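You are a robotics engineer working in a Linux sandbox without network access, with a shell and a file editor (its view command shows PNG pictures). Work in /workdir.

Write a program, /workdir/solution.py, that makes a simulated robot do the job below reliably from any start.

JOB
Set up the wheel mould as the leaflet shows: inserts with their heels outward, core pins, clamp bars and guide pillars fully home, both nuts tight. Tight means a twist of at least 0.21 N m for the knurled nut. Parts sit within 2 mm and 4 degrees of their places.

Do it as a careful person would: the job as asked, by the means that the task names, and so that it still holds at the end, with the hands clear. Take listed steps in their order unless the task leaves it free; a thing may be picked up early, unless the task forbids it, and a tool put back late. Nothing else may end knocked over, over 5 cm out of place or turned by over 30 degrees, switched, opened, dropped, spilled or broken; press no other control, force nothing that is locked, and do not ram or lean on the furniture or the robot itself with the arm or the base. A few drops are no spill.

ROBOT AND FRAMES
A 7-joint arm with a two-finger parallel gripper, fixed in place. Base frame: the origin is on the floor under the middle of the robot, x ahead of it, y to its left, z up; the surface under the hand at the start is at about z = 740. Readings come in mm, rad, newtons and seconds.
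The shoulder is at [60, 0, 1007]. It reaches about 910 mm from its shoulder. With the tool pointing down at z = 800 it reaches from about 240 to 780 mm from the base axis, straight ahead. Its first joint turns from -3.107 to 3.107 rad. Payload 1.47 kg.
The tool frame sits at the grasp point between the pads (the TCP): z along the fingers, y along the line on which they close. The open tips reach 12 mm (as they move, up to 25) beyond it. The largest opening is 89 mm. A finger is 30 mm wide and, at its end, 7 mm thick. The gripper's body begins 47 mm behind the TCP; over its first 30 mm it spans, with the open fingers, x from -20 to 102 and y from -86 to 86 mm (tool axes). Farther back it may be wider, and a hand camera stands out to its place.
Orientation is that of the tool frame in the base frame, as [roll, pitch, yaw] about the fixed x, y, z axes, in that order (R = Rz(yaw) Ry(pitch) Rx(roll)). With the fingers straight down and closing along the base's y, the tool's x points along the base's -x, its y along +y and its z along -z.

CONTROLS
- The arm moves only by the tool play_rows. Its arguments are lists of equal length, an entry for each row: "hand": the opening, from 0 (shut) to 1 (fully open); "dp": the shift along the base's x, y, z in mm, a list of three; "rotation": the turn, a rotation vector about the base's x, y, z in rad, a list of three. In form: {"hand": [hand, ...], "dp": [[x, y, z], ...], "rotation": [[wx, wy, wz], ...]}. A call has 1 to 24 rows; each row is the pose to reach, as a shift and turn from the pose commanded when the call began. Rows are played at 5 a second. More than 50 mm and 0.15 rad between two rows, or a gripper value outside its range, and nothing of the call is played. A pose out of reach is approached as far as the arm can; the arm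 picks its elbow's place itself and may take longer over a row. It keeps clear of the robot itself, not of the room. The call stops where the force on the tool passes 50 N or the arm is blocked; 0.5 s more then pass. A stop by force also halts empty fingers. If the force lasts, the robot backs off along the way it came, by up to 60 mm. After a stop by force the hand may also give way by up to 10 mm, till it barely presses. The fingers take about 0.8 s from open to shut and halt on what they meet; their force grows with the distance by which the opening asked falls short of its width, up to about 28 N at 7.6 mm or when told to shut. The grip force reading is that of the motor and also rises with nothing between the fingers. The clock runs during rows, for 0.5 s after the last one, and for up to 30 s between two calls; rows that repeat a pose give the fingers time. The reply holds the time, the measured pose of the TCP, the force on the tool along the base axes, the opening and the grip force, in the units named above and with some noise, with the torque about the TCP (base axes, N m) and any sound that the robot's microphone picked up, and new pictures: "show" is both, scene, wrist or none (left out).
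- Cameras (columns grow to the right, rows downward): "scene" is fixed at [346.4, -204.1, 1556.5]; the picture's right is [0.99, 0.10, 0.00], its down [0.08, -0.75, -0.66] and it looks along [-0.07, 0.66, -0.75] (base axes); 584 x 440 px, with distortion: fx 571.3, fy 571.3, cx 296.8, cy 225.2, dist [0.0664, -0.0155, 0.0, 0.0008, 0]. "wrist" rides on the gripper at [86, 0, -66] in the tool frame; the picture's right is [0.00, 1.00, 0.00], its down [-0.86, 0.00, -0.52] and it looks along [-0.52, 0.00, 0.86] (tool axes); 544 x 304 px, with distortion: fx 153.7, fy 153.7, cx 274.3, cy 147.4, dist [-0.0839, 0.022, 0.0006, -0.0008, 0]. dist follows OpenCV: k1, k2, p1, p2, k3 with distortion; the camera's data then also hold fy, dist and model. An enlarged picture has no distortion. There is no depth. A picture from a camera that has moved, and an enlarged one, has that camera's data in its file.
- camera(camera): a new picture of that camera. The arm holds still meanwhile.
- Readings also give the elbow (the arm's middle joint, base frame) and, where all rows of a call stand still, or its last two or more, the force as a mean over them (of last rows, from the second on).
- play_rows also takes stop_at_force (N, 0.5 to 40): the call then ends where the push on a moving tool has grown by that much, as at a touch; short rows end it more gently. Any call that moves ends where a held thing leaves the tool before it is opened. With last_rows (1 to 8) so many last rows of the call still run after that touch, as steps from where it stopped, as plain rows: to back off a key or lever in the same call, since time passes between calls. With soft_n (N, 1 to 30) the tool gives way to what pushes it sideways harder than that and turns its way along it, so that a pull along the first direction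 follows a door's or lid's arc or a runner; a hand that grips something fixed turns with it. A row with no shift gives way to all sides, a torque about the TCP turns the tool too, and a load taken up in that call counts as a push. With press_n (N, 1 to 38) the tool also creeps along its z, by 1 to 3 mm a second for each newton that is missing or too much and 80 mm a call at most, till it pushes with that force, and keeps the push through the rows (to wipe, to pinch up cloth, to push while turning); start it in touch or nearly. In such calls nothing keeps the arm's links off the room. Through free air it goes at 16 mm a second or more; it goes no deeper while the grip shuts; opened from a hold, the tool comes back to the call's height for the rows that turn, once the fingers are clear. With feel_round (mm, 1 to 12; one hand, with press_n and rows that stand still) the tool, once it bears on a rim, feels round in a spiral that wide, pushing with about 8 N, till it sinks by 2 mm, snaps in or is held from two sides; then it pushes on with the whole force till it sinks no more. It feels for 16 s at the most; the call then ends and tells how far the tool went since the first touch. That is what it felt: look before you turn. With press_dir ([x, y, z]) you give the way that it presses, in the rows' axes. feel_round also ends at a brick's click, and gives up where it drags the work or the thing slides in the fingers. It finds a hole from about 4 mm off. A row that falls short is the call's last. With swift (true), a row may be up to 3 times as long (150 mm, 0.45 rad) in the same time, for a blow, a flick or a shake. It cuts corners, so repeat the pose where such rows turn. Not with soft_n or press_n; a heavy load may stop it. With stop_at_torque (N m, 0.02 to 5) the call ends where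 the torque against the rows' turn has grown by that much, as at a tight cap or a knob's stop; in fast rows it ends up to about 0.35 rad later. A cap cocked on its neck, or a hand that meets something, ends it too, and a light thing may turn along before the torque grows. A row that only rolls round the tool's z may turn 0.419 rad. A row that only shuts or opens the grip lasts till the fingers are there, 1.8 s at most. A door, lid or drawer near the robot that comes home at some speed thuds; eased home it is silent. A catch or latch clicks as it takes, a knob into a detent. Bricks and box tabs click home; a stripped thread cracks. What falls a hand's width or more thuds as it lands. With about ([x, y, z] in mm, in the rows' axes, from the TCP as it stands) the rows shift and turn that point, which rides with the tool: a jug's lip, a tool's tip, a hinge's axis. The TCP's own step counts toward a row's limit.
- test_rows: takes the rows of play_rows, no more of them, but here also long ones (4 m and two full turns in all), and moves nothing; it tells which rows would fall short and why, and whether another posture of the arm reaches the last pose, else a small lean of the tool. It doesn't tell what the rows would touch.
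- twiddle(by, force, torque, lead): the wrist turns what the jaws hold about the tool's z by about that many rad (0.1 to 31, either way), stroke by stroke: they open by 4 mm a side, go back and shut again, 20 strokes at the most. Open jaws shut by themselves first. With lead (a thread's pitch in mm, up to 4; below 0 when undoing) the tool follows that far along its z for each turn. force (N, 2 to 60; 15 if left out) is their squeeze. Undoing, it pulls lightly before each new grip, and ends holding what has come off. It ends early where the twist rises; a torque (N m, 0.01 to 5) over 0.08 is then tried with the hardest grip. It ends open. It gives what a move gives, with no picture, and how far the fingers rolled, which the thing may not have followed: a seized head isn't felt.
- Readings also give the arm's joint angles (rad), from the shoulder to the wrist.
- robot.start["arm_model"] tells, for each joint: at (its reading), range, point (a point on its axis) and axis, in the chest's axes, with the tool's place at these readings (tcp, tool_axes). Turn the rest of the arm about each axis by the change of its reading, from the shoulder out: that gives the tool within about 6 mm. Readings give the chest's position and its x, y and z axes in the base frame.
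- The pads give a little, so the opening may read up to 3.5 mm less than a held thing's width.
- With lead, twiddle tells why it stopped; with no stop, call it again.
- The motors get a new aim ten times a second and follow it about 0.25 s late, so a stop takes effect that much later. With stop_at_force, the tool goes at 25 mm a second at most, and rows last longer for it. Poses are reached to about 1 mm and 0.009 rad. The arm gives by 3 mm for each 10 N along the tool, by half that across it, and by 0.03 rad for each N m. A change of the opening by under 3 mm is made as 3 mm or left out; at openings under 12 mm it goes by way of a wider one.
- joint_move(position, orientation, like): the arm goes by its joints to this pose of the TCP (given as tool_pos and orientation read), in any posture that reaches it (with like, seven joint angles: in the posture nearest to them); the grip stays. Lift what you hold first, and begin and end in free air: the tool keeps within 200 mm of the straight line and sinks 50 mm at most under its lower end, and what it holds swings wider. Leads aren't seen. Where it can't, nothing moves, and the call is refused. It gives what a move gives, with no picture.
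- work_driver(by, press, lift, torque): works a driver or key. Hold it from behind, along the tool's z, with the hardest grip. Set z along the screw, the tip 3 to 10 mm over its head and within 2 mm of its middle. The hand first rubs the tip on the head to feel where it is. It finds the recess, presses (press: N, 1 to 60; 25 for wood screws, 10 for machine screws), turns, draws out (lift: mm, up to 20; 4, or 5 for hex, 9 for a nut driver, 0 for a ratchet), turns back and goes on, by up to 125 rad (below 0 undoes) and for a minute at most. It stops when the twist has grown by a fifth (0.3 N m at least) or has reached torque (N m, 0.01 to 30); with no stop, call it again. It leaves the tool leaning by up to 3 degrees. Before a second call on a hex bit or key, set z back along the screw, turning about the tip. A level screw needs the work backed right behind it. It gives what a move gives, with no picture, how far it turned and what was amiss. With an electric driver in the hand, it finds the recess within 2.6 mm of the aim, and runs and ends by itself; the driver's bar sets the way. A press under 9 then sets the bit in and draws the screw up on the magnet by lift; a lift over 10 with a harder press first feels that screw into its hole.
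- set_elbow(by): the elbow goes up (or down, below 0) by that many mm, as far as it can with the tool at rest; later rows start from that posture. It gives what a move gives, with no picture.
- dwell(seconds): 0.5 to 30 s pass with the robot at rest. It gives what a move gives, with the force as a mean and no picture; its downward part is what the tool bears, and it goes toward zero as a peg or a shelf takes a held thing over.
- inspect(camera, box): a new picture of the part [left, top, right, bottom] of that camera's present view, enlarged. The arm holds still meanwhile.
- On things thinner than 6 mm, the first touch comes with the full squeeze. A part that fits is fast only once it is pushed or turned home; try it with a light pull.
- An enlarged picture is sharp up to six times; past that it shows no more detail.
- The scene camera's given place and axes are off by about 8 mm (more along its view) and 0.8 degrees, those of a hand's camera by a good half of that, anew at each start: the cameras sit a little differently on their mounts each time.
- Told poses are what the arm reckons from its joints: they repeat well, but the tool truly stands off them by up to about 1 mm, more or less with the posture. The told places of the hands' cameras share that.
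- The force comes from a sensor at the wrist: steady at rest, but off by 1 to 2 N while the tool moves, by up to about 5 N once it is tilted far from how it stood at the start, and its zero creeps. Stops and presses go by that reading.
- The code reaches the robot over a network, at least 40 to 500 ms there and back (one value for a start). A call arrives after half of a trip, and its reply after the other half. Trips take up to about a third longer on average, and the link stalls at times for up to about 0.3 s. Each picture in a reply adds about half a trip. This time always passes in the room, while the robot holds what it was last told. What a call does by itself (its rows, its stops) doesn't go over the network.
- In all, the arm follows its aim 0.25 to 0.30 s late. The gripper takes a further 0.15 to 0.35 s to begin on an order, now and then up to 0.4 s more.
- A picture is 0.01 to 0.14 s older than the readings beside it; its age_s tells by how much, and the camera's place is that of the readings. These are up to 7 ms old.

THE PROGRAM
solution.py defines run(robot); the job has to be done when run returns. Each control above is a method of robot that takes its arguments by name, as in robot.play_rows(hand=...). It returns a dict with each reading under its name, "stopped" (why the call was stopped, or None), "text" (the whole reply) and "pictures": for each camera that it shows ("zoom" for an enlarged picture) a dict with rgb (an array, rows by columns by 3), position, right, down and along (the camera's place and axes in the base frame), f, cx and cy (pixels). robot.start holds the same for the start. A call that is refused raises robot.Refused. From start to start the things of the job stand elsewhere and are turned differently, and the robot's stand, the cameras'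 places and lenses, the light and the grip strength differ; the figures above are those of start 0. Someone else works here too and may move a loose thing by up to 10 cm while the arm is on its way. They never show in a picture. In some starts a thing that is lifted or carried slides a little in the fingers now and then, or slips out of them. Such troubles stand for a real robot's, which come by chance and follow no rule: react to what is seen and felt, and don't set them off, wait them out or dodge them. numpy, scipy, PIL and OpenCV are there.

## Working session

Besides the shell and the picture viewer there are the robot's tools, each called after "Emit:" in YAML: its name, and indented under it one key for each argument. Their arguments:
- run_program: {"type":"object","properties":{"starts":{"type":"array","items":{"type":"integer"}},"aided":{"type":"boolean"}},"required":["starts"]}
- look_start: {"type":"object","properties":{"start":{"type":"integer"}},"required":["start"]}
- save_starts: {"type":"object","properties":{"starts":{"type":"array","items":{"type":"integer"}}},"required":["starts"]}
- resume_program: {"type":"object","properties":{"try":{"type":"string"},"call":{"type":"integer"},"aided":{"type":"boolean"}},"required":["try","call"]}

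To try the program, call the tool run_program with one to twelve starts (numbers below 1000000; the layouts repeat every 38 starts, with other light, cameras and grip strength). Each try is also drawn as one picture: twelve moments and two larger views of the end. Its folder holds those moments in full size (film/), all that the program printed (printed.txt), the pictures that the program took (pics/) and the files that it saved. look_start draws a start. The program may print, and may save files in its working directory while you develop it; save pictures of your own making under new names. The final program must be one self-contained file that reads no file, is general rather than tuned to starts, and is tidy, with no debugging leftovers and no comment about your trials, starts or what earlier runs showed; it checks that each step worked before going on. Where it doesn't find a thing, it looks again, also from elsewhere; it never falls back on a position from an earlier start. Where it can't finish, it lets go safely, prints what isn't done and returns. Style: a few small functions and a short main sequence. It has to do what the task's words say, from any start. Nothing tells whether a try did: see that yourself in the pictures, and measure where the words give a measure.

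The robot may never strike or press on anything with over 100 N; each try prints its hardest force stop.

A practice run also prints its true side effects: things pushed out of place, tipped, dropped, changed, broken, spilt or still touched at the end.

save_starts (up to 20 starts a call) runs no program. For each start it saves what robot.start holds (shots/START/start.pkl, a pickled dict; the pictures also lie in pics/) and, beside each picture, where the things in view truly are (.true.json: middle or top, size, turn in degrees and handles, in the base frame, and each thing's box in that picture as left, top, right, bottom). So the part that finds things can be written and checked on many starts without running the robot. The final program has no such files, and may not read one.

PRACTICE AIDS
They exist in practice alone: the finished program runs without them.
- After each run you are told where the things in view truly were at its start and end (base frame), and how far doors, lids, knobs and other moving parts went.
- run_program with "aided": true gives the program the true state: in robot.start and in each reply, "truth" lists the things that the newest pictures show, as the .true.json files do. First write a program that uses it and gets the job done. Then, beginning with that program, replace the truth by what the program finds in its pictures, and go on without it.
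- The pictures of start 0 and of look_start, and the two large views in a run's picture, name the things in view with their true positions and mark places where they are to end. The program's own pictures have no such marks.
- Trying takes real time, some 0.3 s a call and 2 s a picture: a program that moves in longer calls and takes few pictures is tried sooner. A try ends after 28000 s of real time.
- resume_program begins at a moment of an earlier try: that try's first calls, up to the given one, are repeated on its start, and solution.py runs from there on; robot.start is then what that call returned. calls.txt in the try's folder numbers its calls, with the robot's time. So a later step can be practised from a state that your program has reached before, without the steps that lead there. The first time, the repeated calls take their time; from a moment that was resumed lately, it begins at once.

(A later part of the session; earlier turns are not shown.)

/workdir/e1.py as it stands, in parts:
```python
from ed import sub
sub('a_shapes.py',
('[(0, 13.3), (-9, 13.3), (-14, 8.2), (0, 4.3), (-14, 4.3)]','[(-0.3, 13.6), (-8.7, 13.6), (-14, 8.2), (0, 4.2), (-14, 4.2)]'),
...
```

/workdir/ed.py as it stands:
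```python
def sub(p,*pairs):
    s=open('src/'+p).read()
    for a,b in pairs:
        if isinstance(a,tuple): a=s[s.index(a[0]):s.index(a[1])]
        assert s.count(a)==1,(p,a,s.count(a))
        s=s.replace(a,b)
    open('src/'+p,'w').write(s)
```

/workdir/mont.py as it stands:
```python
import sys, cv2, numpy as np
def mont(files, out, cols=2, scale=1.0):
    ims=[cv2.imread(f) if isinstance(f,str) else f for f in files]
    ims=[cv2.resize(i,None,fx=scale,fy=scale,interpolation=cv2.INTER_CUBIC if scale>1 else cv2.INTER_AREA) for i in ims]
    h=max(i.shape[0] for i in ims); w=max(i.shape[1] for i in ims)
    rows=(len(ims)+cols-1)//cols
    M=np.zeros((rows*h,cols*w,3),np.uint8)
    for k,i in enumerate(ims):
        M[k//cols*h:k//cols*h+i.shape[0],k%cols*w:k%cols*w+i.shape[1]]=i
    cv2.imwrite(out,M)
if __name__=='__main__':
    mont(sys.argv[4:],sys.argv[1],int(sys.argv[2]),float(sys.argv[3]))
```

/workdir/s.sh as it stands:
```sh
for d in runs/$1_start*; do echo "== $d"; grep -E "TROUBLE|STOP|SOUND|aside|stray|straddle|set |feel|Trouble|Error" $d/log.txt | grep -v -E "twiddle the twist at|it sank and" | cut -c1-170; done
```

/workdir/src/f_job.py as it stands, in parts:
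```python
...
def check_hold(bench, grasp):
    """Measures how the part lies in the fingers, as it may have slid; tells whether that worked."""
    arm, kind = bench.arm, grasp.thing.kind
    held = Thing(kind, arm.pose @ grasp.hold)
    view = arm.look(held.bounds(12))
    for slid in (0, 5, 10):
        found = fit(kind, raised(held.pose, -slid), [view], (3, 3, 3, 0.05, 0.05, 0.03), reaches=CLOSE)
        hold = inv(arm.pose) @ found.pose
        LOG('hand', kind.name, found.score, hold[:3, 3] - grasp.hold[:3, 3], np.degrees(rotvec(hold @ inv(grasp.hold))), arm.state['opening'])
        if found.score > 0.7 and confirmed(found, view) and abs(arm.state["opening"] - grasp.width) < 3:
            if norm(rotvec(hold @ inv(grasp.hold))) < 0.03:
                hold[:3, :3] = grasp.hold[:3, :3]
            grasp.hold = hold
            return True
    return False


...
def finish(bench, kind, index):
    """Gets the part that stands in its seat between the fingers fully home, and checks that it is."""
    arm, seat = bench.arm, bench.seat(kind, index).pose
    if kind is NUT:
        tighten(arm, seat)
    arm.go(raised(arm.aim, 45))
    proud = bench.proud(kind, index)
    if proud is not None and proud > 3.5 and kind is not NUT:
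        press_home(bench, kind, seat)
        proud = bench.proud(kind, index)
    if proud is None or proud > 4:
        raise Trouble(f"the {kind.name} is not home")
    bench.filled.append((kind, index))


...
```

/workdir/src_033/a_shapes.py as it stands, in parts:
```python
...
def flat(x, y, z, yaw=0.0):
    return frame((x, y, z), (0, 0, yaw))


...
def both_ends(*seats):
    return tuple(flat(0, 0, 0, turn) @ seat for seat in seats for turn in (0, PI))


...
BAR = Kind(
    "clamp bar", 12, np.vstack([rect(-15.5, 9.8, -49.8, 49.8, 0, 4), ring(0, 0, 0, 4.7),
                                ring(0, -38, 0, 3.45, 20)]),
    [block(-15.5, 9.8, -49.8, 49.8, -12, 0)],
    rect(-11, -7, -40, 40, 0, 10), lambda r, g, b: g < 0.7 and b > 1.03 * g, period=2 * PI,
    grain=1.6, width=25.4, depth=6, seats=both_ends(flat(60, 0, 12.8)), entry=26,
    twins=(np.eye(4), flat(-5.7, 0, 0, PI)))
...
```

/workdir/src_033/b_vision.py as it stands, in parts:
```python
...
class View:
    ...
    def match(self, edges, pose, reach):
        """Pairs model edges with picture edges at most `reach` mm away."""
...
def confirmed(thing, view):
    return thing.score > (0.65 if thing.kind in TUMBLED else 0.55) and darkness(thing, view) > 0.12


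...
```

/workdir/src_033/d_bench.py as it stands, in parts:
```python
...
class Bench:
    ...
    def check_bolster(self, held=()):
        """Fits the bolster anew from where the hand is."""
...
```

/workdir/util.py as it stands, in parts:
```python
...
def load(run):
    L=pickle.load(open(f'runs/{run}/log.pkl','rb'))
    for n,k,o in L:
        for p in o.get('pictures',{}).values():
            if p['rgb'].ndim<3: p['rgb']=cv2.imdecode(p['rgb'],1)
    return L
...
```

```bash
cd /workdir; sh s.sh 034 | head -90; grep GRASP runs/034_start*/log.txt | grep bar | cut -c1-150
```

```text
== runs/034_start104
[269] STOP play_rows stopped in row 5: the held thing left the tool; the commanded pose is now the measured one
[269] TROUBLE the arm was stopped in row 5: the held thing left the tool 0.0
[335] aside [-282.88  -56.4 ] -0.99 0.96
[341] set True -1.29
[432] aside [-282.8  -56.8] -0.97 0.5
[438] set True 0.38
[460] TROUBLE the clamp bar has slipped 25.7
[461] aside [-282.84  -56.6 ] 0.08 0.0
[467] set True -0.06
[509] TROUBLE the clamp bar has slipped 25.7
[510] aside [-282.84  -56.56] 0.09 0.0
[516] set True 0.05
[668] TROUBLE the knurled nut is not home 41.2
[695] TROUBLE the knurled nut is not home 40.9
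[724] TROUBLE the knurled nut is not home 41.2
[753] TROUBLE the knurled nut is not home 41.2
[785] TROUBLE the knurled nut is not home 40.9
[815] TROUBLE the knurled nut is not home 41.2
[842] TROUBLE the knurled nut is not home 40.9
[872] TROUBLE the knurled nut is not home 41.2
[900] TROUBLE the knurled nut is not home 41.2
[927] TROUBLE the knurled nut is not home 41.2
[958] TROUBLE the knurled nut is not home 41.2
[989] TROUBLE the knurled nut is not home 40.9
[1018] TROUBLE the knurled nut is not home 41.2
[1048] TROUBLE the knurled nut is not home 41.2
[1078] TROUBLE the knurled nut is not home 41.9
[1106] TROUBLE the knurled nut is not home 41.9
[1136] TROUBLE the knurled nut is not home 41.9
[1163] TROUBLE the knurled nut is not home 41.2
[1190] TROUBLE the knurled nut is not home 41.2
[1221] TROUBLE the knurled nut is not home 41.2
[1248] TROUBLE the knurled nut is not home 40.9
[1275] TROUBLE the knurled nut is not home 41.2
[1307] TROUBLE the knurled nut is not home 41.2
[1338] TROUBLE the knurled nut is not home 41.2
[1367] TROUBLE the knurled nut is not home 41.2
[1395] TROUBLE the knurled nut is not home 41.2
[1424] TROUBLE the knurled nut is not home 41.2
== runs/034_start28
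[148] STOP play_rows stopped in row 5: the held thing left the tool; the commanded pose is now the measured one
[148] TROUBLE the arm was stopped in row 5: the held thing left the tool 0.0
[178] TROUBLE the insert is not where it was 42.9
[237] aside [-212.13   -0.17] -1.32 0.0
[242] set True -0.0
[256] aside [-282.8  -56.8] -0.97 0.96
[261] set True -0.89
[450] STOP play_rows stopped in row 4: the held thing left the tool; the commanded pose is now the measured one
[450] TROUBLE the arm was stopped in row 4: the held thing left the tool 0.0
[517] aside [-282.89  -56.32] -0.97 0.51
[523] set True 1.37
[553] STOP play_rows stopped in row 4: the force on the tool passed its limit at 50 N (the readings are from after the stop); the commanded pose is now the measured one
[553] feel : the force on the tool passed its limit at  [ 0.7   1.12 -0.54] [-0.6, 0.7, -2.6]
[671] STOP play_rows stopped in row 5: the held thing left the tool; the commanded pose is now the measured one
[671] TROUBLE the arm was stopped in row 5: the held thing left the tool 0.0
[697] TROUBLE the guide pillar is not where it was 22.4
[741] stray [(1061, [65.0, 477.0, 755.0])]
[746] straddle [ 69.88 479.94 766.68] 43.79 766.8 15.6
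[783] aside [-183.6  -127.63] 0.14 0.61
[789] set True -2.0
[828] aside [-183.62 -141.72] 0.14 0.0
[833] set True -0.2
[846] aside [-240.23 -113.53] -1.0 0.96
[852] set True -3.96
== runs/034_start66
[82] TROUBLE the insert is not where it was 42.8
[413] aside [-283.02  -55.68] -0.97 0.5
[419] set True 1.02
runs/034_start104/log.txt:[394] GRASP clamp bar 17.3 True [463.03 511.22] -1.39 0.0 24.78 0.0
runs/034_start104/log.txt:[425] GRASP clamp bar 7.1 False [167.46 768.98] 0.81 0.5 75.79 -0.7
runs/034_start104/log.txt:[445] GRASP clamp bar 17.52 True [112.54 613.17] -0.96 0.0 69.12 0.0
runs/034_start104/log.txt:[495] GRASP clamp bar 17.96 True [113.39 615.37] 0.08 0.0 69.48 0.0
runs/034_start104/log.txt:[548] GRASP clamp bar 17.96 True [113.28 614.29] 0.08 0.0 69.31 0.0
runs/034_start28/log.txt:[442] GRASP clamp bar 17.31 True [463.9  510.37] -1.39 0.0 24.87 0.0
runs/034_start28/log.txt:[483] GRASP clamp bar 17.35 True [465.41 513.65] -1.3 0.0 26.64 0.0
runs/034_start28/log.txt:[510] GRASP clamp bar 7.09 False [167.68 768.12] 0.81 0.5 75.93 -0.7
runs/034_start28/log.txt:[530] GRASP clamp bar 17.52 True [112.22 613.52] -0.97 0.0 70.97 0.0
runs/034_start66/log.txt:[379] GRASP clamp bar 17.31 True [463.97 510.25] -1.39 0.0 24.68 0.0
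runs/034_start66/log.txt:[406] GRASP clamp bar 7.09 False [168.04 768.16] 0.81 0.5 75.69 -0.7
runs/034_start66/log.txt:[426] GRASP clamp bar 17.51 True [112.84 611.94] -0.98 0.0 69.43 0.0
```

```bash
cd /workdir && awk -F'[][]' '$2>=420 && $2<=730' runs/034_start104/log.txt | cut -c1-190; echo; awk -F'[][]' '$2>=505 && $2<=570' runs/034_start28/log.txt | cut -c1-190; cat cr2.py
```

```text
[421] SEATED clamp bar 0 0.73 [ 0.23 -0.1  -0.82] 1.0
[424] sight 0.8 [-0.4   0.46] 0.01
[425] GRASP clamp bar 7.1 False [167.46 768.98] 0.81 0.5 75.79 -0.7
[429] sight 0.81 [-0.1  -0.56] 0.0
[432] aside [-282.8  -56.8] -0.97 0.5
[436] hand clamp bar 0.88 [-1.48 -0.27 -1.48] [ 0.48  0.99 -0.17] 25.7
[438] set True 0.38
[444] sight 0.89 [-0.2  -0.11] 0.01
[445] GRASP clamp bar 17.52 True [112.54 613.17] -0.96 0.0 69.12 0.0
[449] sight 0.94 [-0.32 -0.34] -0.0
[456] hand clamp bar 0.73 [-0.71  0.3  -0.39] [-0.5   0.24 -0.12] 25.7
[457] bolster 0.75 [0.13 0.88]
[460] hand clamp bar 0.67 [ 0.29 -0.48  0.18] [ 0.08  0.35 -0.21] 25.7
[460] hand clamp bar 0.67 [ 0.26 -0.47  0.24] [ 0.17  0.32 -0.21] 25.7
[460] hand clamp bar 0.24 [ 1.65 -0.13  6.75] [ 0.67 -1.41  1.13] 25.7
[460] TROUBLE the clamp bar has slipped 25.7
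[461] aside [-282.84  -56.6 ] 0.08 0.0
[465] hand clamp bar 0.81 [0.75 0.04 0.35] [ 0.35  0.66 -0.13] 25.7
[467] set True -0.06
[480] elbow -0.62
[482] elbow -0.62
[491] follow 0.85 [-2.41 -1.31 -0.22]
[491] survey 6 ['nut0.81', 'bar0.81', 'nut0.79', 'lar0.76']
[494] sight 0.93 [-0.15  0.  ] -0.0
[495] GRASP clamp bar 17.96 True [113.39 615.37] 0.08 0.0 69.48 0.0
[499] sight 0.79 [-0.01 -0.96] 0.0
[505] hand clamp bar 0.71 [-0.73  0.37 -0.14] [ 0.16  0.33 -0.13] 25.7
[506] bolster 0.74 [-0.15 -0.08]
[509] hand clamp bar 0.67 [-0.02 -0.12 -0.17] [-0.07  0.32 -0.2 ] 25.7
[509] hand clamp bar 0.41 [ 4.52 -0.13  0.18] [-0.54  1.11 -0.18] 25.7
[509] hand clamp bar 0.15 [ 1.61 -0.48  7.42] [0.07 0.75 0.91] 25.7
[509] TROUBLE the clamp bar has slipped 25.7
[510] aside [-282.84  -56.56] 0.09 0.0
[514] hand clamp bar 0.8 [ 0.83 -0.67  0.3 ] [ 0.12  0.54 -0.22] 25.7
[516] set True 0.05
[527] elbow -0.66
[529] elbow -0.66
[531] elbow -0.8
[533] elbow -0.8
[536] elbow -0.64
[538] elbow -0.64
[544] follow 0.88 [-0.58  0.47 -1.11]
[544] survey 6 ['bar0.82', 'lar0.80', 'nut0.79', 'nut0.73']
[547] sight 0.9 [ 0.28 -0.02] -0.0
[548] GRASP clamp bar 17.96 True [113.28 614.29] 0.08 0.0 69.31 0.0
[552] sight 0.84 [-0.16 -0.13] -0.0
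[558] hand clamp bar 0.78 [-1.09 -0.07  3.09] [0.04 0.25 0.01] 25.7
[559] bolster 0.78 [ 0.44 -0.07]
[562] hand clamp bar 0.71 [-0.06  0.57  0.14] [-0.01  0.34  0.05] 25.7
[563] bolster 0.77 [-0.38  0.39]
[567] over [-0.11 -0.72 -0.13] [0.06 0.   0.06]
[568] down False [ 0.59  0.27 -1.53]
[571] SEATED clamp bar 1 0.66 [-0.07  0.33  0.11] 1.0
[575] elbow -0.45
[580] elbow -0.64
[582] elbow -0.64
[584] elbow -0.78
[586] elbow -0.78
[589] elbow -0.62
[591] elbow -0.62
[600] sight 0.79 [ 0.68 -0.69] 0.0
[601] GRASP knurled nut 17.96 True [181.9  342.33] 0.08 0.0 39.07 0.0
[605] sight 0.9 [-0.73 -0.31] 0.0
[611] hand knurled nut 0.96 [ 0.04  0.25 -0.34] [-0.23  0.5   0.  ] 27.7
[612] bolster 0.76 [ 0.38 -0.97]
[615] hand knurled nut 0.97 [ 0.05  0.06 -0.16] [-0.03  0.65  0.  ] 27.7
[616] bolster 0.88 [-0.02  0.01]
[620] over [-0.49  0.04  0.01] [0.18 0.29 0.24]
[621] down False [0.26 0.13 0.21]
[622] twiddle None 19.55 [ 0.22 -0.2  19.5 ]
[624] twiddle None 16.06 [ 0.32  0.4  16.4 ]
[628] STOP twiddle the twist at the wrist rose to the torque asked for
[628] twiddle the twist at the wrist rose to the torque asked for 2.71 [ 0.02 -0.2  16.5 ]
[629] STOP twiddle the twist at the wrist rose to the torque asked for
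[629] twiddle the twist at the wrist rose to the torque asked for 0.02 [ 0.22 -0.2  16.5 ]
[631] SEATED knurled nut 1 1.0 [-0.57 -0.2  -0.8 ] 1.0
[634] sight 0.8 [ 0.32 -0.3 ] 0.0
[635] GRASP knurled nut 17.95 True [368.92 250.4 ] 0.1 0.0 53.74 0.0
[639] sight 0.89 [-0.36 -0.72] 0.0
[645] hand knurled nut 0.99 [-1.3  -0.27  0.01] [0.1  0.17 0.  ] 26.7
[646] bolster 0.82 [-0.65  0.23]
[649] hand knurled nut 1.0 [ 0.05 -0.31  0.07] [0.03 0.23 0.  ] 26.7
[650] bolster 0.78 [-0.4   0.19]
[654] over [-0.05  0.02  0.02] [ 0.23 -0.11  0.17]
[655] down True [-0.34 -0.07  5.12]
[656] hand knurled nut 0.99 [0.47 0.15 0.11] [0.11 0.09 0.  ] 26.7
[657] STOP play_rows stopped in row 4: it sank and bears again, or is held from two sides; the commanded pose is now the measured one
[657] feel : it sank and bears again, or is held from t [-2.53  2.74 -1.38] [-1.5, -1.1, -0.2]
[659] down False [-0.02 -0.   -1.5 ]
[660] twiddle None 18.15 [-0.61 -3.21 17.8 ]
[664] STOP twiddle the twist at the wrist rose to the torque asked for
[664] twiddle the twist at the wrist rose to the torque asked for 19.76 [-0.71 -3.21 14.5 ]
[665] twiddle None 0.99 [-0.71 -3.21 14.3 ]
[666] STOP twiddle the twist at the wrist rose to the torque asked for
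[666] twiddle the twist at the wrist rose to the torque asked for 0.02 [-0.41 -3.11 14.3 ]
[668] SEATED knurled nut 0 1.0 [ 1.26 -3.1  -0.41] 1.0
[668] SEATED knurled nut 0 0.99 [ 1.45 -2.82  0.07] 1.0
[668] SEATED knurled nut 0 0.17 [-0.39  0.18 11.1 ] 1.0
[668] SEATED knurled nut 0 0.31 [-0.17  0.19 18.07] 1.0
[668] TROUBLE the knurled nut is not home 41.2
[687] follow 0.88 [ 1.8  -1.49 -0.09]
[687] survey 3 ['der0.88', 'lar0.87', 'lar0.74']
[690] SEATED knurled nut 0 0.9 [ 1.21 -0.47  3.19] 1.0
[692] STOP twiddle the twist at the wrist rose to the torque asked for
[692] twiddle the twist at the wrist rose to the torque asked for 0.17 [ 1.29 -0.81 20.6 ]
[693] STOP twiddle the twist at the wrist rose to the torque asked for
[693] twiddle the twist at the wrist rose to the torque asked for 0.02 [ 1.59 -0.61 20.6 ]
[695] SEATED knurled nut 0 0.96 [ 1.52 -3.15 -0.06] 1.0
[695] SEATED knurled nut 0 0.97 [ 1.52 -3.05  0.07] 1.0
[695] SEATED knurled nut 0 0.18 [ 0.3  -0.5  13.44] 1.0
[695] SEATED knurled nut 0 0.22 [-0.27  0.66 16.45] 1.0
[695] TROUBLE the knurled nut is not home 40.9
[705] elbow -0.63
[707] elbow -0.63
[716] follow 0.73 [ 0.49 -2.39  0.06]
[716] survey 3 ['der0.88', 'lar0.74', 'lar0.72']
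[719] SEATED knurled nut 0 0.89 [ 1.12 -0.56  3.21] 1.0
[721] STOP twiddle the twist at the wrist rose to the torque asked for
[721] twiddle the twist at the wrist rose to the torque asked for 0.02 [ 1.79 -1.01 20.  ]
[722] STOP twiddle the twist at the wrist rose to the torque asked for
[722] twiddle the twist at the wrist rose to the torque asked for 0.0 [ 1.99 -0.91 20.1 ]
[724] SEATED knurled nut 0 0.99 [ 1.81 -3.25 -0.27] 1.0
[724] SEATED knurled nut 0 0.97 [ 1.81 -3.16 -0.13] 1.0
[724] SEATED knurled nut 0 0.23 [ 0.08 -0.42 14.64] 1.0
[724] SEATED knurled nut 0 0.27 [ 0.39  0.03 15.5 ] 1.0
[724] TROUBLE the knurled nut is not home 41.2

[506] SEATED clamp bar 0 0.78 [ 0.51  0.19 -0.5 ] 1.0
[509] sight 0.87 [0.09 0.44] 0.01
[510] GRASP clamp bar 7.09 False [167.68 768.12] 0.81 0.5 75.93 -0.7
[514] sight 0.89 [ 0.1  -0.13] -0.0
[517] aside [-282.89  -56.32] -0.97 0.51
[521] hand clamp bar 0.9 [-2.38  0.36 -2.22] [ 1.79  1.32 -2.42] 25.5
[523] set True 1.37
[529] sight 0.9 [-0.82  0.82] -0.0
[530] GRASP clamp bar 17.52 True [112.22 613.52] -0.97 0.0 70.97 0.0
[534] sight 0.92 [-0.21 -0.34] -0.0
[541] hand clamp bar 0.86 [ 0.04  0.18 -0.76] [0.65 0.6  0.14] 25.5
[542] bolster 0.69 [0.27 0.84]
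[545] hand clamp bar 0.93 [-0.36  0.19 -0.  ] [0.36 0.56 0.13] 25.5
[546] bolster 0.72 [-0.21  0.19]
[550] over [-0.78  0.2   0.06] [-0.11  0.    0.27]
[551] down True [-0.15 -0.44  4.36]
[552] hand clamp bar 0.9 [ 0.1  -0.3  -0.19] [0.43 0.57 0.14] 25.5
[553] STOP play_rows stopped in row 4: the force on the tool passed its limit at 50 N (the readings are from after the stop); the commanded pose is now the measured one
[553] feel : the force on the tool passed its limit at  [ 0.7   1.12 -0.54] [-0.6, 0.7, -2.6]
[555] down False [-0.14  0.   -0.47]
[558] SEATED clamp bar 1 0.8 [ 0.49  0.27 -0.35] 1.0
# crops of the first zoom pictures after given calls that show a point
from util import *
rows=[]
for a in sys.argv[1:]:
    run,p,c=a.split(':'); p=np.array(eval(p),float); V=[v for v in views_of(run,mount_of(run)[0]) if v.n=='inspect' and v.call>=int(c) and v.inside(v.project(p))][:5]; row=[]
    for v in V:
        u=v.project(p); r=55*v.f/norm(p-v.pose[:3,3]); M=np.array([[110/r,0,110-110/r*u[0]],[0,110/r,110-110/r*u[1]]])
        im=cv2.warpAffine(v.rgb[...,::-1].copy(),M,(220,220),flags=cv2.INTER_CUBIC); cv2.putText(im,str(v.call),(2,12),0,.4,(0,0,255)); row.append(im)
    rows.append(np.hstack(row+[np.zeros((220,220,3),np.uint8)]*(5-len(row))))
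cv2.imwrite('v/a.png',np.vstack(rows))
```

```bash
cd /workdir && python3 - <<'E'
import glob,re,collections,numpy as np
F=sorted(glob.glob('runs/0[23]*_start*/log.txt'))
print(len(F))
n=collections.Counter(); 
for f in F:
    L=open(f).read().splitlines(); kind=None
    for i,l in enumerate(L):
        m=re.match(r'\[\d+\] hand (.*?) \d',l)
        if m: kind=m.group(1)
        if '] over ' in l: n[kind]+=1
        if '] feel ' in l:
            d=[x for x in L[:i] if '] down ' in x][-1]
            print(f[5:-8],kind,'|',d.split('] ',1)[1],'|',l.split('] ',1)[1][6:])
print(n)
S=collections.defaultdict(list)
for f in F:
    L=open(f).read().splitlines()
    by=collections.defaultdict(list)
    for l in L:
        m=re.match(r'\[(\d+)\] hand (.*?) (\d\.\d+) ',l)
        if m: by[(m.group(1),m.group(2))].append(float(m.group(3)))
    for (c,k),v in by.items(): S[k].append(v)
for k,v in S.items():
    print(k,len(v),np.percentile([x[0] for x in v if len(x)==1],[0,1,5,50]).round(2),[x for x in v if len(x)>1][:25])
E
```

```text
89
021_start77 clamp bar | down True [-0.21 -0.18  4.25] |  it sank and bears again, or is held from t [ 0.01 -0.96 -1.95] [0.2, 0.6, -2.2]
021_start77 knurled nut | down True [-0.26 -0.62  4.61] |  it sank and bears again, or is held from t [-0.67  0.29 -3.18] [-0.6, 0.5, -0.1]
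021_start78 guide pillar | down True [ 1.1  -0.95 24.82] |  it sank and bears again, or is held from t [2.3  0.61 0.52] [-1.0, 0.4, 0.1]
021_start80 insert | down True [-0.26 -0.2  12.3 ] |  it sank and bears again, or is held from t [-0.31 -0.14 -0.  ] [0.3, 0.2, -1.7]
021_start80 guide pillar | down True [ 0.13  0.61 24.23] |  it sank and bears again, or is held from t [-4.26  1.55 14.12] [-0.4, 1.4, -0.6]
021_start80 guide pillar | down True [ 1.92 -0.09  7.54] |  it sank and bears again, or is held from t [ 3.39 -0.57 -0.08] [-1.1, 0.9, 1.0]
021_start82 insert | down True [ 0.01  0.48 12.99] |  it sank and bears again, or is held from t [-0.28 -0.11  0.09] [-0.2, 0.1, -2.5]
021_start82 insert | down True [ 0.18 -0.12 12.73] |  it sank and bears again, or is held from t [ 0.21  0.54 -0.37] [-0.6, -0.5, -2.3]
021_start82 core pin | down True [-0.02 -1.   15.04] |  it sank and bears again, or is held from t [-0.58  0.85 -0.27] [-0.8, -0.5, 0.5]
021_start82 clamp bar | down True [0.73 0.   4.23] |  it sank and bears again, or is held from t [ 0.08  1.51 -1.56] [-0.8, -1.4, 5.2]
021_start83 insert | down True [-0.37 -0.12 12.61] |  it sank and bears again, or is held from t [-0.87  0.35 -0.29] [-0.1, 0.0, -1.6]
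021_start84 insert | down True [-0.16 -0.16 12.36] |  it sank and bears again, or is held from t [-0.19 -0.42 -0.04] [-0.2, -0.1, -1.3]
021_start85 insert | down True [-0.19  0.63 13.4 ] |  it sank and bears again, or is held from t [ 0.41  0.78 -0.4 ] [0.1, 0.0, -2.2]
021_start85 clamp bar | down True [-0.33  0.34  4.59] |  it sank and bears again, or is held from t [ 0.15 -0.45 -0.91] [-0.2, 1.3, -2.4]
021_start85 clamp bar | down True [ 0.15 -0.14  4.57] |  it sank and bears again, or is held from t [ 0.01  2.55 -2.33] [0.2, 0.1, -2.2]
022_start79 insert | down True [ 0.18  0.14 12.28] |  it sank and bears again, or is held from t [ 0.08 -0.16 -0.32] [0.4, 0.0, -0.9]
022_start79 core pin | down True [ 0.41 -1.02 14.29] |  it sank and bears again, or is held from t [-0.5   0.7  -0.71] [-0.3, -0.1, 1.3]
022_start79 clamp bar | down True [0.23 0.14 4.04] |  it sank and bears again, or is held from t [ 0.73  1.26 -1.45] [-0.2, -0.1, -1.2]
022_start79 knurled nut | down True [0.24 0.23 5.15] |  it sank and bears again, or is held from t [-1.01  0.62 -1.35] [0.6, -0.5, 1.6]
022_start83 core pin | down True [ 0.71  0.29 14.31] |  it sank and bears again, or is held from t [-1.09 -0.72 -1.39] [-0.2, 0.3, 0.5]
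022_start83 clamp bar | down True [ 0.18 -0.17  4.25] |  it sank and bears again, or is held from t [-0.3   1.45 -1.35] [-0.1, 0.7, -2.4]
022_start83 clamp bar | down True [0.35 0.1  4.3 ] |  it sank and bears again, or is held from t [ 0.15 -1.52 -1.21] [-0.5, -0.7, -1.4]
022_start84 clamp bar | down True [ 0.17 -0.2   3.49] |  it sank and bears again, or is held from t [-0.68 -1.61 -2.62] [0.5, -0.2, -1.0]
022_start84 knurled nut | down True [0.34 0.8  4.67] |  it sank and bears again, or is held from t [-1.68  0.27 -1.94] [-0.3, -0.2, 1.0]
022_start86 clamp bar | down True [-0.29 -0.1   4.42] | [-0.18 -0.71 -0.78] [9.7, 9.3, 1.2]
022_start86 clamp bar | down True [ 0.22 -0.33  3.95] |  it sank and bears again, or is held from t [ 0.04  1.69 -1.35] [-0.6, -0.1, -1.0]
022_start87 insert | down True [ 0.12  0.15 12.24] | [-0.28  0.33 -0.66] [-2.5, -1.5, 9.3]
022_start87 clamp bar | down True [0.28 0.18 3.61] |  it sank and bears again, or is held from t [-0.21 -1.42 -1.89] [0.8, -0.1, -2.0]
022_start88 clamp bar | down True [0.31 0.01 4.44] |  it sank and bears again, or is held from t [ 0.24  0.51 -1.56] [1.4, 0.1, -1.9]
022_start88 clamp bar | down True [0.27 0.32 4.47] |  it sank and bears again, or is held from t [ 0.57 -0.8  -1.53] [0.2, -0.1, -2.0]
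022_start88 guide pillar | down True [ 0.35 -0.16 24.85] | [-1.04 -1.96 22.94] [0.2, -4.3, 8.4]
022_start88 guide pillar | down True [ 0.3   0.21 22.82] |  it sank and bears again, or is held from t [ 2.76  3.05 -2.16] [0.1, -1.8, 0.5]
022_start89 insert | down True [ 0.03 -0.04 12.1 ] |  it sank and bears again, or is held from t [-0.68 -0.46 -0.8 ] [0.3, 0.0, -1.8]
022_start89 insert | down True [-0.8  -0.5  23.79] | [-1.29  0.18 -0.91] [-2.1, -2.8, 6.3]
022_start89 insert | down True [-0.21  0.29 23.95] | [-1.06  0.68 -1.25] [-1.8, -2.7, 6.2]
022_start89 clamp bar | down True [ 0.26 -0.48  4.28] |  it sank and bears again, or is held from t [-0.09  1.29 -2.22] [-0.3, 0.8, -1.9]
022_start90 clamp bar | down True [ 0.58 -0.06  4.38] |  it sank and bears again, or is held from t [-0.4   2.76 -4.13] [0.3, 0.2, -2.3]
022_start91 insert | down True [ 0.29  0.69 13.4 ] | [0.3  1.09 0.6 ] [2.0, 4.6, 3.5]
022_start91 clamp bar | down True [0.57 0.37 4.59] |  it sank and bears again, or is held from t [ 0.2  -1.68 -0.61] [0.7, 0.2, -1.2]
022_start92 insert | down True [-0.05 -0.13 12.52] |  it sank and bears again, or is held from t [-0.1  -0.25  0.42] [0.1, 0.0, -2.1]
022_start92 clamp bar | down True [0.36 0.04 4.2 ] |  it sank and bears again, or is held from t [ 0.01  1.23 -1.2 ] [-0.8, -0.7, 1.3]
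022_start92 knurled nut | down True [ 0.48 -0.46  6.  ] |  it sank and bears again, or is held from t [-2.83 -0.02 -1.69] [0.7, -0.5, 0.9]
022_start92 knurled nut | down True [ 0.11 -0.21  4.82] |  it sank and bears again, or is held from t [-0.3   0.78 -1.38] [-0.1, -0.3, 0.4]
026_start3 insert | down True [ 0.04 -0.35 13.13] |  it sank and bears again, or is held from t [ 0.14 -0.73  0.43] [-0.3, -0.7, -1.6]
026_start3 insert | down True [ 0.4  -0.83 24.58] |  it sank and bears again, or is held from t [0.65 0.49 0.29] [0.1, -0.2, -2.9]
026_start5 insert | down True [ 0.37 -0.04 13.04] |  it sank and bears again, or is held from t [-0.05 -0.39  0.34] [0.1, 0.4, -1.5]
026_start5 insert | down True [-0.48  0.62 12.81] |  it sank and bears again, or is held from t [-0.57 -0.16  0.21] [-0.5, -0.6, -1.4]
027_start114 insert | down True [ 0.46 -0.62 13.08] |  it sank and bears again, or is held from t [ 0.58 -0.71  0.47] [0.0, 0.3, -2.0]
027_start114 clamp bar | down True [ 0.69 -0.24  4.16] |  it sank and bears again, or is held from t [ 0.06 -1.57 -0.94] [0.7, 1.2, -2.6]
027_start115 clamp bar | down True [ 0.02 -0.05  4.48] |  it sank and bears again, or is held from t [ 0.31 -0.5  -1.62] [1.3, 2.0, -3.0]
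027_start116 clamp bar | down True [ 0.13 -0.14  4.39] |  it sank and bears again, or is held from t [-0.29 -0.54 -0.61] [0.6, 1.3, -1.8]
027_start116 clamp bar | down True [-0.13 -0.03  3.97] | [-0.9   1.17 -0.44] [6.1, 7.3, 1.9]
027_start116 knurled nut | down True [-0.09 -0.16  4.99] |  it sank and bears again, or is held from t [-1.12  0.15 -1.61] [-0.7, 0.5, -0.2]
027_start117 insert | down True [ 0.08  0.11 12.66] | [ 0.08  0.29 -0.14] [-1.0, 1.0, 6.7]
027_start117 clamp bar | down True [0.86 0.27 4.6 ] |  it sank and bears again, or is held from t [ 0.17 -1.63 -1.3 ] [-0.1, -0.8, -3.6]
027_start117 clamp bar | down True [0.09 0.15 4.58] |  it sank and bears again, or is held from t [ 1.68  1.53 -0.52] [-0.7, 0.4, -1.0]
027_start117 knurled nut | down True [-0.35  0.37  4.49] | [-1.52  0.31 -2.21] [6.3, -1.1, 3.2]
027_start118 core pin | down True [ 1.07  0.81 14.96] |  it sank and bears again, or is held from t [ 0.13 -0.95 -1.66] [1.0, -0.2, 0.8]
027_start118 clamp bar | down True [0.24 0.23 4.28] |  it sank and bears again, or is held from t [ 0.28 -1.44 -2.21] [0.6, -0.4, -2.2]
027_start119 core pin | down True [ 0.21  0.61 14.56] |  it sank and bears again, or is held from t [-0.69  1.46 -0.33] [0.2, 0.2, 1.2]
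027_start119 knurled nut | down True [0.45 0.04 5.45] |  it sank and bears again, or is held from t [-1.75  0.32 -1.05] [0.1, 0.0, 0.5]
027_start119 guide pillar | down True [-0.28 -1.13 24.26] |  it sank and bears again, or is held from t [-0.02  0.02  0.06] [0.1, 0.4, 0.3]
027_start93 clamp bar | down True [-0.07 -0.1   4.11] |  it sank and bears again, or is held from t [-0.35 -0.65 -0.1 ] [-0.1, 0.8, 0.2]
027_start94 clamp bar | down True [-0.05  0.19  4.98] |  it sank and bears again, or is held from t [ 0.31 -0.61 -1.11] [0.0, 0.0, -2.1]
027_start94 clamp bar | down True [-0.21  0.36  4.62] |  it sank and bears again, or is held from t [ 0.34  1.64 -1.08] [0.3, 1.5, -1.9]
027_start95 insert | down True [ 0.5  -0.14 24.99] |  it sank and bears again, or is held from t [ 0.22 -0.04  0.19] [-0.1, 0.2, -1.4]
027_start95 clamp bar | down True [0.34 0.35 4.52] |  it sank and bears again, or is held from t [-0.3  -1.27 -0.89] [1.1, 1.1, -2.5]
027_start95 knurled nut | down True [0.29 0.36 5.54] |  it sank and bears again, or is held from t [-1.68  0.79 -1.16] [0.4, 0.7, 0.8]
028_start120 insert | down True [ 0.77  0.14 12.43] | [ 0.42  0.22 -0.57] [-3.8, -3.1, 6.8]
028_start121 insert | down True [-0.43  0.1   2.28] | [-0.79  0.32 -1.52] [-2.4, -1.2, 7.9]
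028_start122 insert | down True [-0.03 -0.42 12.5 ] |  it sank and bears again, or is held from t [-0.18 -0.41  0.3 ] [0.3, 0.1, -1.7]
028_start122 clamp bar | down True [0.22 0.08 4.68] |  it sank and bears again, or is held from t [-0.06  1.21 -1.12] [1.0, 0.9, -1.3]
028_start122 knurled nut | down True [0.42 0.26 5.89] |  it sank and bears again, or is held from t [-1.54  0.54 -0.7 ] [0.3, 1.2, 1.2]
028_start123 clamp bar | down True [0.32 0.05 4.53] |  it sank and bears again, or is held from t [-0.42 -1.04 -1.57] [0.6, 0.8, -1.9]
028_start123 clamp bar | down True [-0.23  0.01  3.8 ] |  it sank and bears again, or is held from t [ 0.75  0.72 -1.6 ] [0.3, -0.6, -2.2]
028_start124 insert | down True [ 0.1   0.14 12.83] |  it sank and bears again, or is held from t [-0.4  -0.43 -0.07] [-0.4, 0.0, -1.6]
028_start124 clamp bar | down True [-0.02  0.05  3.51] | [-0.32 -1.66 -1.99] [0.3, -0.7, 5.3]
028_start125 core pin | down True [ 0.59  0.19 14.77] |  it sank and bears again, or is held from t [ 3.48 -0.68  6.67] [-0.3, -0.6, 0.5]
028_start125 clamp bar | down True [ 0.71 -0.19  4.6 ] |  it sank and bears again, or is held from t [ 0.8   1.32 -1.1 ] [-0.2, 0.5, -1.8]
028_start126 clamp bar | down True [-0.02 -0.12  4.14] |  it sank and bears again, or is held from t [ 0.06  1.23 -1.26] [0.5, 1.1, -2.6]
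028_start126 knurled nut | down True [-0.08 -0.66  5.22] |  it sank and bears again, or is held from t [-0.77  0.23 -0.48] [-0.3, 0.6, 0.0]
028_start127 insert | down True [-0.71  0.43 22.98] |  it sank and bears again, or is held from t [-1.56  0.19 -1.22] [-0.1, 0.2, -2.2]
028_start127 clamp bar | down True [-0.11  0.23  4.31] |  it sank and bears again, or is held from t [-0.14 -1.68 -2.39] [-0.4, 0.7, -2.8]
028_start129 clamp bar | down True [ 0.12 -0.47  4.45] |  it sank and bears again, or is held from t [ 0.04  1.01 -1.06] [-1.3, -0.1, -1.3]
028_start129 knurled nut | down True [-0.01  0.49  5.1 ] |  it sank and bears again, or is held from t [-0.02  0.05 -2.3 ] [0.0, -0.5, 0.1]
028_start131 insert | down True [ 0.14 -0.2  11.6 ] |  it sank and bears again, or is held from t [-0.    0.24 -0.5 ] [-0.3, 0.3, -1.0]
028_start131 clamp bar | down True [ 0.19 -0.12  4.5 ] |  it sank and bears again, or is held from t [ 0.24  1.36 -0.8 ] [0.2, 0.3, -1.9]
029_start152 insert | down True [-0.17  0.5  12.79] |  it sank and bears again, or is held from t [-0.5  -0.42 -0.21] [0.5, 0.5, -2.5]
029_start152 insert | down True [-0.09 -0.23 12.95] |  it sank and bears again, or is held from t [ 0.19 -0.63  0.45] [-0.4, 0.4, -1.9]
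029_start155 insert | down True [ 0.33  0.18 12.95] |  it sank and bears again, or is held from t [-0.04 -0.34 -0.25] [0.6, -0.1, -2.1]
029_start155 insert | down True [ 0.3   0.24 12.78] |  it sank and bears again, or is held from t [-0.27 -0.24  0.17] [-0.1, 0.6, -1.7]
029_start155 insert | down True [-0.54 -0.61 24.73] | [ 0.46  0.08 -1.07] [8.1, -4.7, 4.4]
029_start156 insert | down True [-0.58 -0.21 12.51] |  it sank and bears again, or is held from t [-0.07  0.06 -0.1 ] [0.2, -0.6, -2.0]
029_start157 core pin | down True [ 0.43 -0.27 14.33] |  it sank and bears again, or is held from t [-0.81  1.74 -0.68] [-0.3, -0.1, 0.4]
029_start159 insert | down True [-0.46 -0.16 11.1 ] |  it sank and bears again, or is held from t [ 0.52  0.5  -1.59] [-0.4, -0.1, -1.4]
029_start159 core pin | down True [ 0.24  0.41 13.28] |  it sank and bears again, or is held from t [-1.19  1.32 -1.92] [-0.3, 0.0, 1.2]
029_start159 knurled nut | down True [ 0.6  -0.64  3.64] |  it sank and bears again, or is held from t [-0.39 -0.06 -2.26] [-0.8, -0.2, -0.1]
029_start161 insert | down True [ 0.02 -0.3  12.87] |  it sank and bears again, or is held from t [-0.13 -0.29  0.07] [-0.2, -0.8, -1.4]
029_start161 clamp bar | down True [ 0.04 -0.36  4.3 ] |  it sank and bears again, or is held from t [-0.52 -2.23 -1.19] [0.7, -0.3, 0.3]
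029_start162 insert | down True [ 0.2  -0.17 13.06] | [-0.3  -0.27 -0.04] [-7.6, -4.2, 6.6]
030_start152 insert | down True [ 0.49 -0.41 12.88] |  it sank and bears again, or is held from t [ 0.17 -0.67  0.18] [-0.1, 0.7, -1.7]
030_start155 insert | down True [-0.1   0.19 12.12] |  it sank and bears again, or is held from t [-0.22 -0.21 -0.98] [-0.5, -0.6, -2.0]
030_start155 insert | down True [-0.09 -0.09 12.48] |  it sank and bears again, or is held from t [-1.17  0.61 -1.22] [0.9, -0.7, -2.7]
030_start156 clamp bar | down True [0.04 0.01 4.37] |  it sank and bears again, or is held from t [ 0.09  1.61 -1.73] [0.0, 1.6, -1.1]
030_start157 insert | down True [-0.12 -0.35 12.56] |  it sank and bears again, or is held from t [-0.2  -0.34  0.16] [-0.2, 0.7, -2.0]
030_start157 knurled nut | down True [-0.29 -0.79  5.21] |  it sank and bears again, or is held from t [-0.96  0.11 -0.9 ] [0.1, -0.1, 0.9]
030_start158 clamp bar | down True [0.73 0.02 3.92] |  it sank and bears again, or is held from t [ 0.37 -1.46 -1.68] [0.7, -0.1, -2.1]
030_start158 clamp bar | down True [ 0.6  -0.2   4.01] |  it sank and bears again, or is held from t [-1.24  1.36 -1.19] [1.9, 0.9, -1.5]
030_start162 insert | down True [-0.15  0.61 13.01] |  it sank and bears again, or is held from t [-0.25 -0.07  0.11] [0.1, 0.2, -1.6]
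030_start162 clamp bar | down True [ 0.11 -0.22  4.18] | [ 0.27 -0.11 -1.12] [-4.9, 3.0, 10.3]
031_start31 insert | down True [ 0.06 -0.2  12.58] |  it sank and bears again, or is held from t [ 0.06 -0.35  0.18] [-0.1, 0.3, -2.0]
031_start31 insert | down True [ 0.57  0.23 13.06] |  it sank and bears again, or is held from t [ 0.1  -0.95  0.17] [-0.5, -0.4, -2.3]
031_start31 insert | down True [-0.57  0.53 23.73] | [-0.5   0.28 -0.17] [-2.3, -4.4, 4.5]
031_start31 clamp bar | down True [-0.07 -0.05  4.22] |  it sank and bears again, or is held from t [-0.34  0.4  -1.48] [1.2, 0.5, -2.4]
031_start31 knurled nut | down True [ 0.22 -0.18  5.47] |  it sank and bears again, or is held from t [-1.68  0.32 -1.24] [0.8, -0.1, -0.7]
031_start31 guide pillar | down True [ 0.45  0.79 23.87] |  it sank and bears again, or is held from t [ 0.02 -0.3  -0.33] [-0.2, -0.9, -0.7]
031_start32 insert | down True [-0.03  0.23 12.92] | [-0.13 -0.1   0.22] [-2.5, -6.9, 5.6]
031_start33 insert | down True [ 0.16 -0.17 12.67] | [ 0.16 -0.47  0.07] [-2.8, -1.8, 8.1]
031_start33 clamp bar | down True [0.3  0.07 3.78] |  it sank and bears again, or is held from t [ 0.01  0.22 -0.92] [0.0, 0.1, -1.1]
031_start33 clamp bar | down True [0.01 0.02 4.01] |  it sank and bears again, or is held from t [-0.56 -1.11 -1.29] [1.3, 1.0, -2.2]
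031_start33 knurled nut | down True [0.52 0.47 5.39] | [-1.1  -1.28 -2.11] [4.5, -4.2, 8.7]
031_start35 insert | down True [ 0.34  0.04 12.69] |  it sank and bears again, or is held from t [ 0.59  0.46 -0.01] [-0.1, -1.3, 0.3]
031_start35 insert | down True [ 0.19  0.31 12.73] |  it sank and bears again, or is held from t [-0.13 -0.05  0.33] [0.0, -0.2, -1.4]
031_start36 insert | down True [-0.07  0.86  2.22] |  it sank and bears again, or is held from t [-0.07  0.86  2.22] [0.5, 0.7, -2.1]
031_start37 clamp bar | down True [0.13 0.14 4.03] |  it sank and bears again, or is held from t [ 0.06 -1.63 -1.66] [0.9, 0.2, -1.5]
032_start34 insert | down True [-0.1   0.09 12.37] |  it sank and bears again, or is held from t [-0.33  0.54 -0.33] [0.2, -0.4, -1.4]
032_start34 core pin | down True [ 0.65  0.1  14.21] |  it sank and bears again, or is held from t [-1.73  1.17 -1.79] [-0.3, 0.5, 0.4]
032_start34 clamp bar | down True [0.24 0.18 4.07] |  it sank and bears again, or is held from t [ 0.3   1.68 -1.43] [0.7, 1.3, -1.4]
032_start34 clamp bar | down True [-0.08 -0.37  4.12] |  it sank and bears again, or is held from t [ 0.82  1.84 -1.97] [0.0, -0.4, -1.2]
032_start34 knurled nut | down True [-0.46  0.13  4.88] |  it sank and bears again, or is held from t [-1.89  0.57 -2.72] [0.0, -0.7, 0.6]
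032_start36 clamp bar | down True [0.42 0.31 4.81] |  it sank and bears again, or is held from t [ 1.73 -1.18  0.7 ] [0.0, -0.8, 0.0]
032_start36 clamp bar | down True [0.39 0.62 4.67] |  it sank and bears again, or is held from t [1.43 1.97 0.86] [-0.7, -0.7, -0.4]
032_start36 guide pillar | down True [ 0.29 -0.77 25.17] |  it sank and bears again, or is held from t [-0.01  1.29  0.86] [0.1, -1.9, -0.1]
032_start72 clamp bar | down True [-0.31 -0.    4.46] |  it sank and bears again, or is held from t [ 0.87  1.49 -1.35] [0.6, -0.1, -1.6]
034_start104 insert | down True [-0.21  0.29 13.09] |  it sank and bears again, or is held from t [-0.01 -0.47  0.39] [-0.5, -0.4, -1.7]
034_start104 insert | down True [ 0.42  0.02 13.02] |  it sank and bears again, or is held from t [ 0.4  -0.39 -0.18] [-1.0, -0.3, -1.4]
034_start104 clamp bar | down True [ 0.27 -0.12  4.08] |  it sank and bears again, or is held from t [-0.23  0.93 -1.82] [-0.4, 1.1, -2.2]
034_start104 knurled nut | down True [-0.34 -0.07  5.12] |  it sank and bears again, or is held from t [-2.53  2.74 -1.38] [-1.5, -1.1, -0.2]
034_start28 insert | down True [ 0.14  0.17 13.1 ] |  it sank and bears again, or is held from t [-0.42 -0.26  0.1 ] [-0.4, -0.4, -2.1]
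034_start28 insert | down True [-0.25  0.57 13.3 ] |  it sank and bears again, or is held from t [-0.   -0.22  0.4 ] [-0.9, -0.8, -1.2]
034_start28 clamp bar | down True [-0.15 -0.44  4.36] |  the force on the tool passed its limit at  [ 0.7   1.12 -0.54] [-0.6, 0.7, -2.6]
034_start66 insert | down True [ 0.29  0.01 12.61] |  it sank and bears again, or is held from t [ 0.12 -0.33 -0.19] [-0.2, -0.1, -1.9]
034_start66 clamp bar | down True [ 0.03 -0.46  4.49] |  it sank and bears again, or is held from t [ 0.6   1.65 -1.41] [0.5, -0.2, -1.9]
Counter({'insert': 295, 'core pin': 258, 'clamp bar': 114, 'knurled nut': 112, 'guide pillar': 108})
insert 699 [0.79 0.83 0.86 0.92] [[0.14, 0.14, 0.14]]
core pin 536 [0.82 0.83 0.89 0.97] [[0.7, 0.55, 0.82]]
clamp bar 297 [0.7  0.71 0.8  0.9 ] [[0.67, 0.67, 0.24], [0.67, 0.41, 0.15]]
knurled nut 251 [0.87 0.89 0.93 0.99] []
guide pillar 228 [0.85 0.91 0.95 1.  ] []
```

```bash
cd /workdir && python3 - <<'E'
import glob,re,collections,numpy as np
np.set_printoptions(precision=2,suppress=True)
F=sorted(glob.glob('runs/02[6-9]_start*/log.txt')+glob.glob('runs/03*_start*/log.txt'))
num=lambda s:np.array([float(x) for x in s.split()])
R=collections.defaultdict(list); Z=collections.defaultdict(list); TW=[]
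for f in F:
    L=open(f).read().splitlines(); acc=None
    for l in L:
        if 'GRASP' in l: acc=np.zeros(3); first=True
        m=re.match(r'\[\d+\] hand (.*?) (\d\.\d+) \[(.*?)\]',l)
        if m and acc is not None and float(m.group(2))>0.7: acc=acc+num(m.group(3)); kind=m.group(1)
        m=re.match(r'\[\d+\] down (\w+) \[(.*?)\]',l)
        if m and first:
            R[kind].append([*acc,m.group(1)=='True' and num(m.group(2))[2]>2,*num(m.group(2))[:2]]); first=False
        m=re.match(r'\[\d+\] SEATED (.*?) (\d) (\d\.\d+) \[(.*?)\]',l)
        if m and float(m.group(3))>0.6: Z[m.group(1)].append(num(m.group(4)))
for k,v in R.items():
    v=np.array(v,float); c=v[:,3]>0
    print(k,len(v),'caught',c.mean().round(2),'hold median',np.median(v[:,:3],0),'caught',np.median(v[c][:,[0,1,2,4,5]],0),'free',np.median(v[~c][:,[0,1,2,4,5]],0))
for k,v in Z.items():
    v=np.array(v); print(k,len(v),np.median(v,0),v.std(0),np.percentile(np.hypot(v[:,0],v[:,1]),[50,95,99]))
E
```

```text
insert 221 caught 0.19 hold median [ 0.11  0.11 -0.21] caught [ 0.08  0.11 -0.16  0.04  0.04] free [ 0.12  0.12 -0.23  0.01  0.21]
core pin 190 caught 0.03 hold median [ 0.01  0.14 -0.31] caught [-0.13  0.26 -0.11  0.51  0.3 ] free [ 0.01  0.14 -0.31  0.01  0.08]
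clamp bar 80 caught 0.46 hold median [-0.03  0.12 -0.37] caught [-0.06  0.12 -0.42  0.11  0.01] free [-0.02  0.12 -0.36  0.1   0.07]
knurled nut 79 caught 0.16 hold median [-0.3   0.12 -0.01] caught [-0.69  0.12  0.32 -0.01  0.04] free [-0.24  0.12 -0.09 -0.35  0.2 ]
guide pillar 76 caught 0.04 hold median [ 0.39  0.14 -0.45] caught [ 0.17 -0.07 -0.46  0.29 -0.77] free [ 0.39  0.15 -0.44  0.24 -0.02]
insert 223 [0.23 0.   0.31] [0.42 0.25 0.6 ] [0.42 0.89 1.14]
core pin 190 [ 0.05  0.08 -0.3 ] [0.31 0.32 0.44] [0.35 0.75 1.04]
clamp bar 80 [ 0.53 -0.1  -0.17] [0.4  0.38 0.91] [0.7  1.21 1.37]
knurled nut 160 [ 1.19 -0.68 -0.08] [0.76 1.46 1.05] [1.36 3.64 3.82]
guide pillar 76 [ 0.17  0.15 -0.24] [0.35 0.26 0.39] [0.42 0.87 0.95]
```

```bash
cd /workdir && awk -F'[][]' '$2>=255 && $2<=365' runs/034_start104/log.txt | grep -v elbow | cut -c1-170; python3 - <<'E'
from util import *
L=load('034_start104')
for i,(n,k,o) in enumerate(L[:700]):
    if 'contact_force' in o and norm(o['contact_force'])>6: print(i,n,[a for a in k if a not in('hand','dp','rotation')],o['tool_pos'],o['contact_force'],o['opening'],o.get('stopped'))
E
```

```text
[256] SEATED core pin 2 1.0 [ 0.05  0.68 -0.4 ] 1.0
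[259] sight 0.9 [-0.35 -0.34] 0.0
[260] GRASP core pin 17.98 True [615.42 348.87] -0.04 0.0 23.5 0.0
[264] sight 1.0 [-0.32 -0.07] 0.0
[269] STOP play_rows stopped in row 5: the held thing left the tool; the commanded pose is now the measured one
[269] TROUBLE the arm was stopped in row 5: the held thing left the tool 0.0
[295] follow 0.96 [-0.08  1.07  1.17]
[295] survey 9 ['nut0.79', 'bar0.78', 'nut0.77', 'lar0.76']
[299] sight 1.0 [ 0.09 -0.61] 0.0
[300] GRASP core pin 17.96 True [544.52 224.98] 0.09 0.0 39.93 0.0
[305] sight 1.0 [-0.44 -0.2 ] 0.0
[311] hand core pin 0.82 [-0.3  -0.08 -0.1 ] [-1.08  0.37 -0.  ] 13.9
[312] bolster 0.91 [-0.09  0.12]
[315] hand core pin 0.97 [0.06 0.15 0.14] [-0.58  0.41 -0.  ] 13.9
[316] bolster 0.94 [ 0.52 -0.34]
[320] over [-0.57  0.5  -0.14] [ 0.34  0.17 -0.14]
[321] down False [ 0.19 -0.02 -0.25]
[324] SEATED core pin 3 1.0 [ 0.34 -0.49 -0.21] 1.0
[328] sight 0.85 [-0.07  2.3 ] -0.05
[329] GRASP fallen core pin 9.94 False [505.61 401.84] -1.77 0.61 2.82 0.0
[335] aside [-282.88  -56.4 ] -0.99 0.96
[341] set True -1.29
[347] sight 0.93 [0.5  0.19] 0.0
[348] GRASP core pin 17.96 True [113.68 613.16] 0.09 0.0 79.8 0.0
[352] sight 0.95 [ 0.01 -0.41] 0.0
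[358] hand core pin 1.0 [ 0.88 -0.5  -1.15] [ 0.46  0.39 -0.  ] 13.9
[359] bolster 0.8 [-0.29  0.52]
[362] hand core pin 1.0 [-0.38  0.5   0.08] [0.48 0.42 0.  ] 13.9
[363] bolster 0.78 [ 0.07 -0.48]
```

```bash
cd /workdir && python3 - <<'E'
from ed import sub
sub('f_job.py',
('''        if found.score > 0.7 and confirmed(found, view) and abs(arm.state["opening"] - grasp.width) < 3:
''','''        shown = confirmed(found, view) and (kind is BAR or found.score > 0.7)
        if shown and abs(arm.state["opening"] - grasp.width) < 3:
'''),
('''    proud = bench.proud(kind, index)
    if proud is not None and proud > 3.5''','''    if (proud := bench.proud(kind, index)) is None:
        bench.check_bolster()
        proud = bench.proud(kind, index)
    if proud is not None and proud > 3.5'''))
sub('a_shapes.py',("seats=both_ends(flat(60, 0, 12.8))","seats=both_ends(flat(60.4, 0, 12.8))"))
E
sh b.sh
```

```text
1550 solution.py
```

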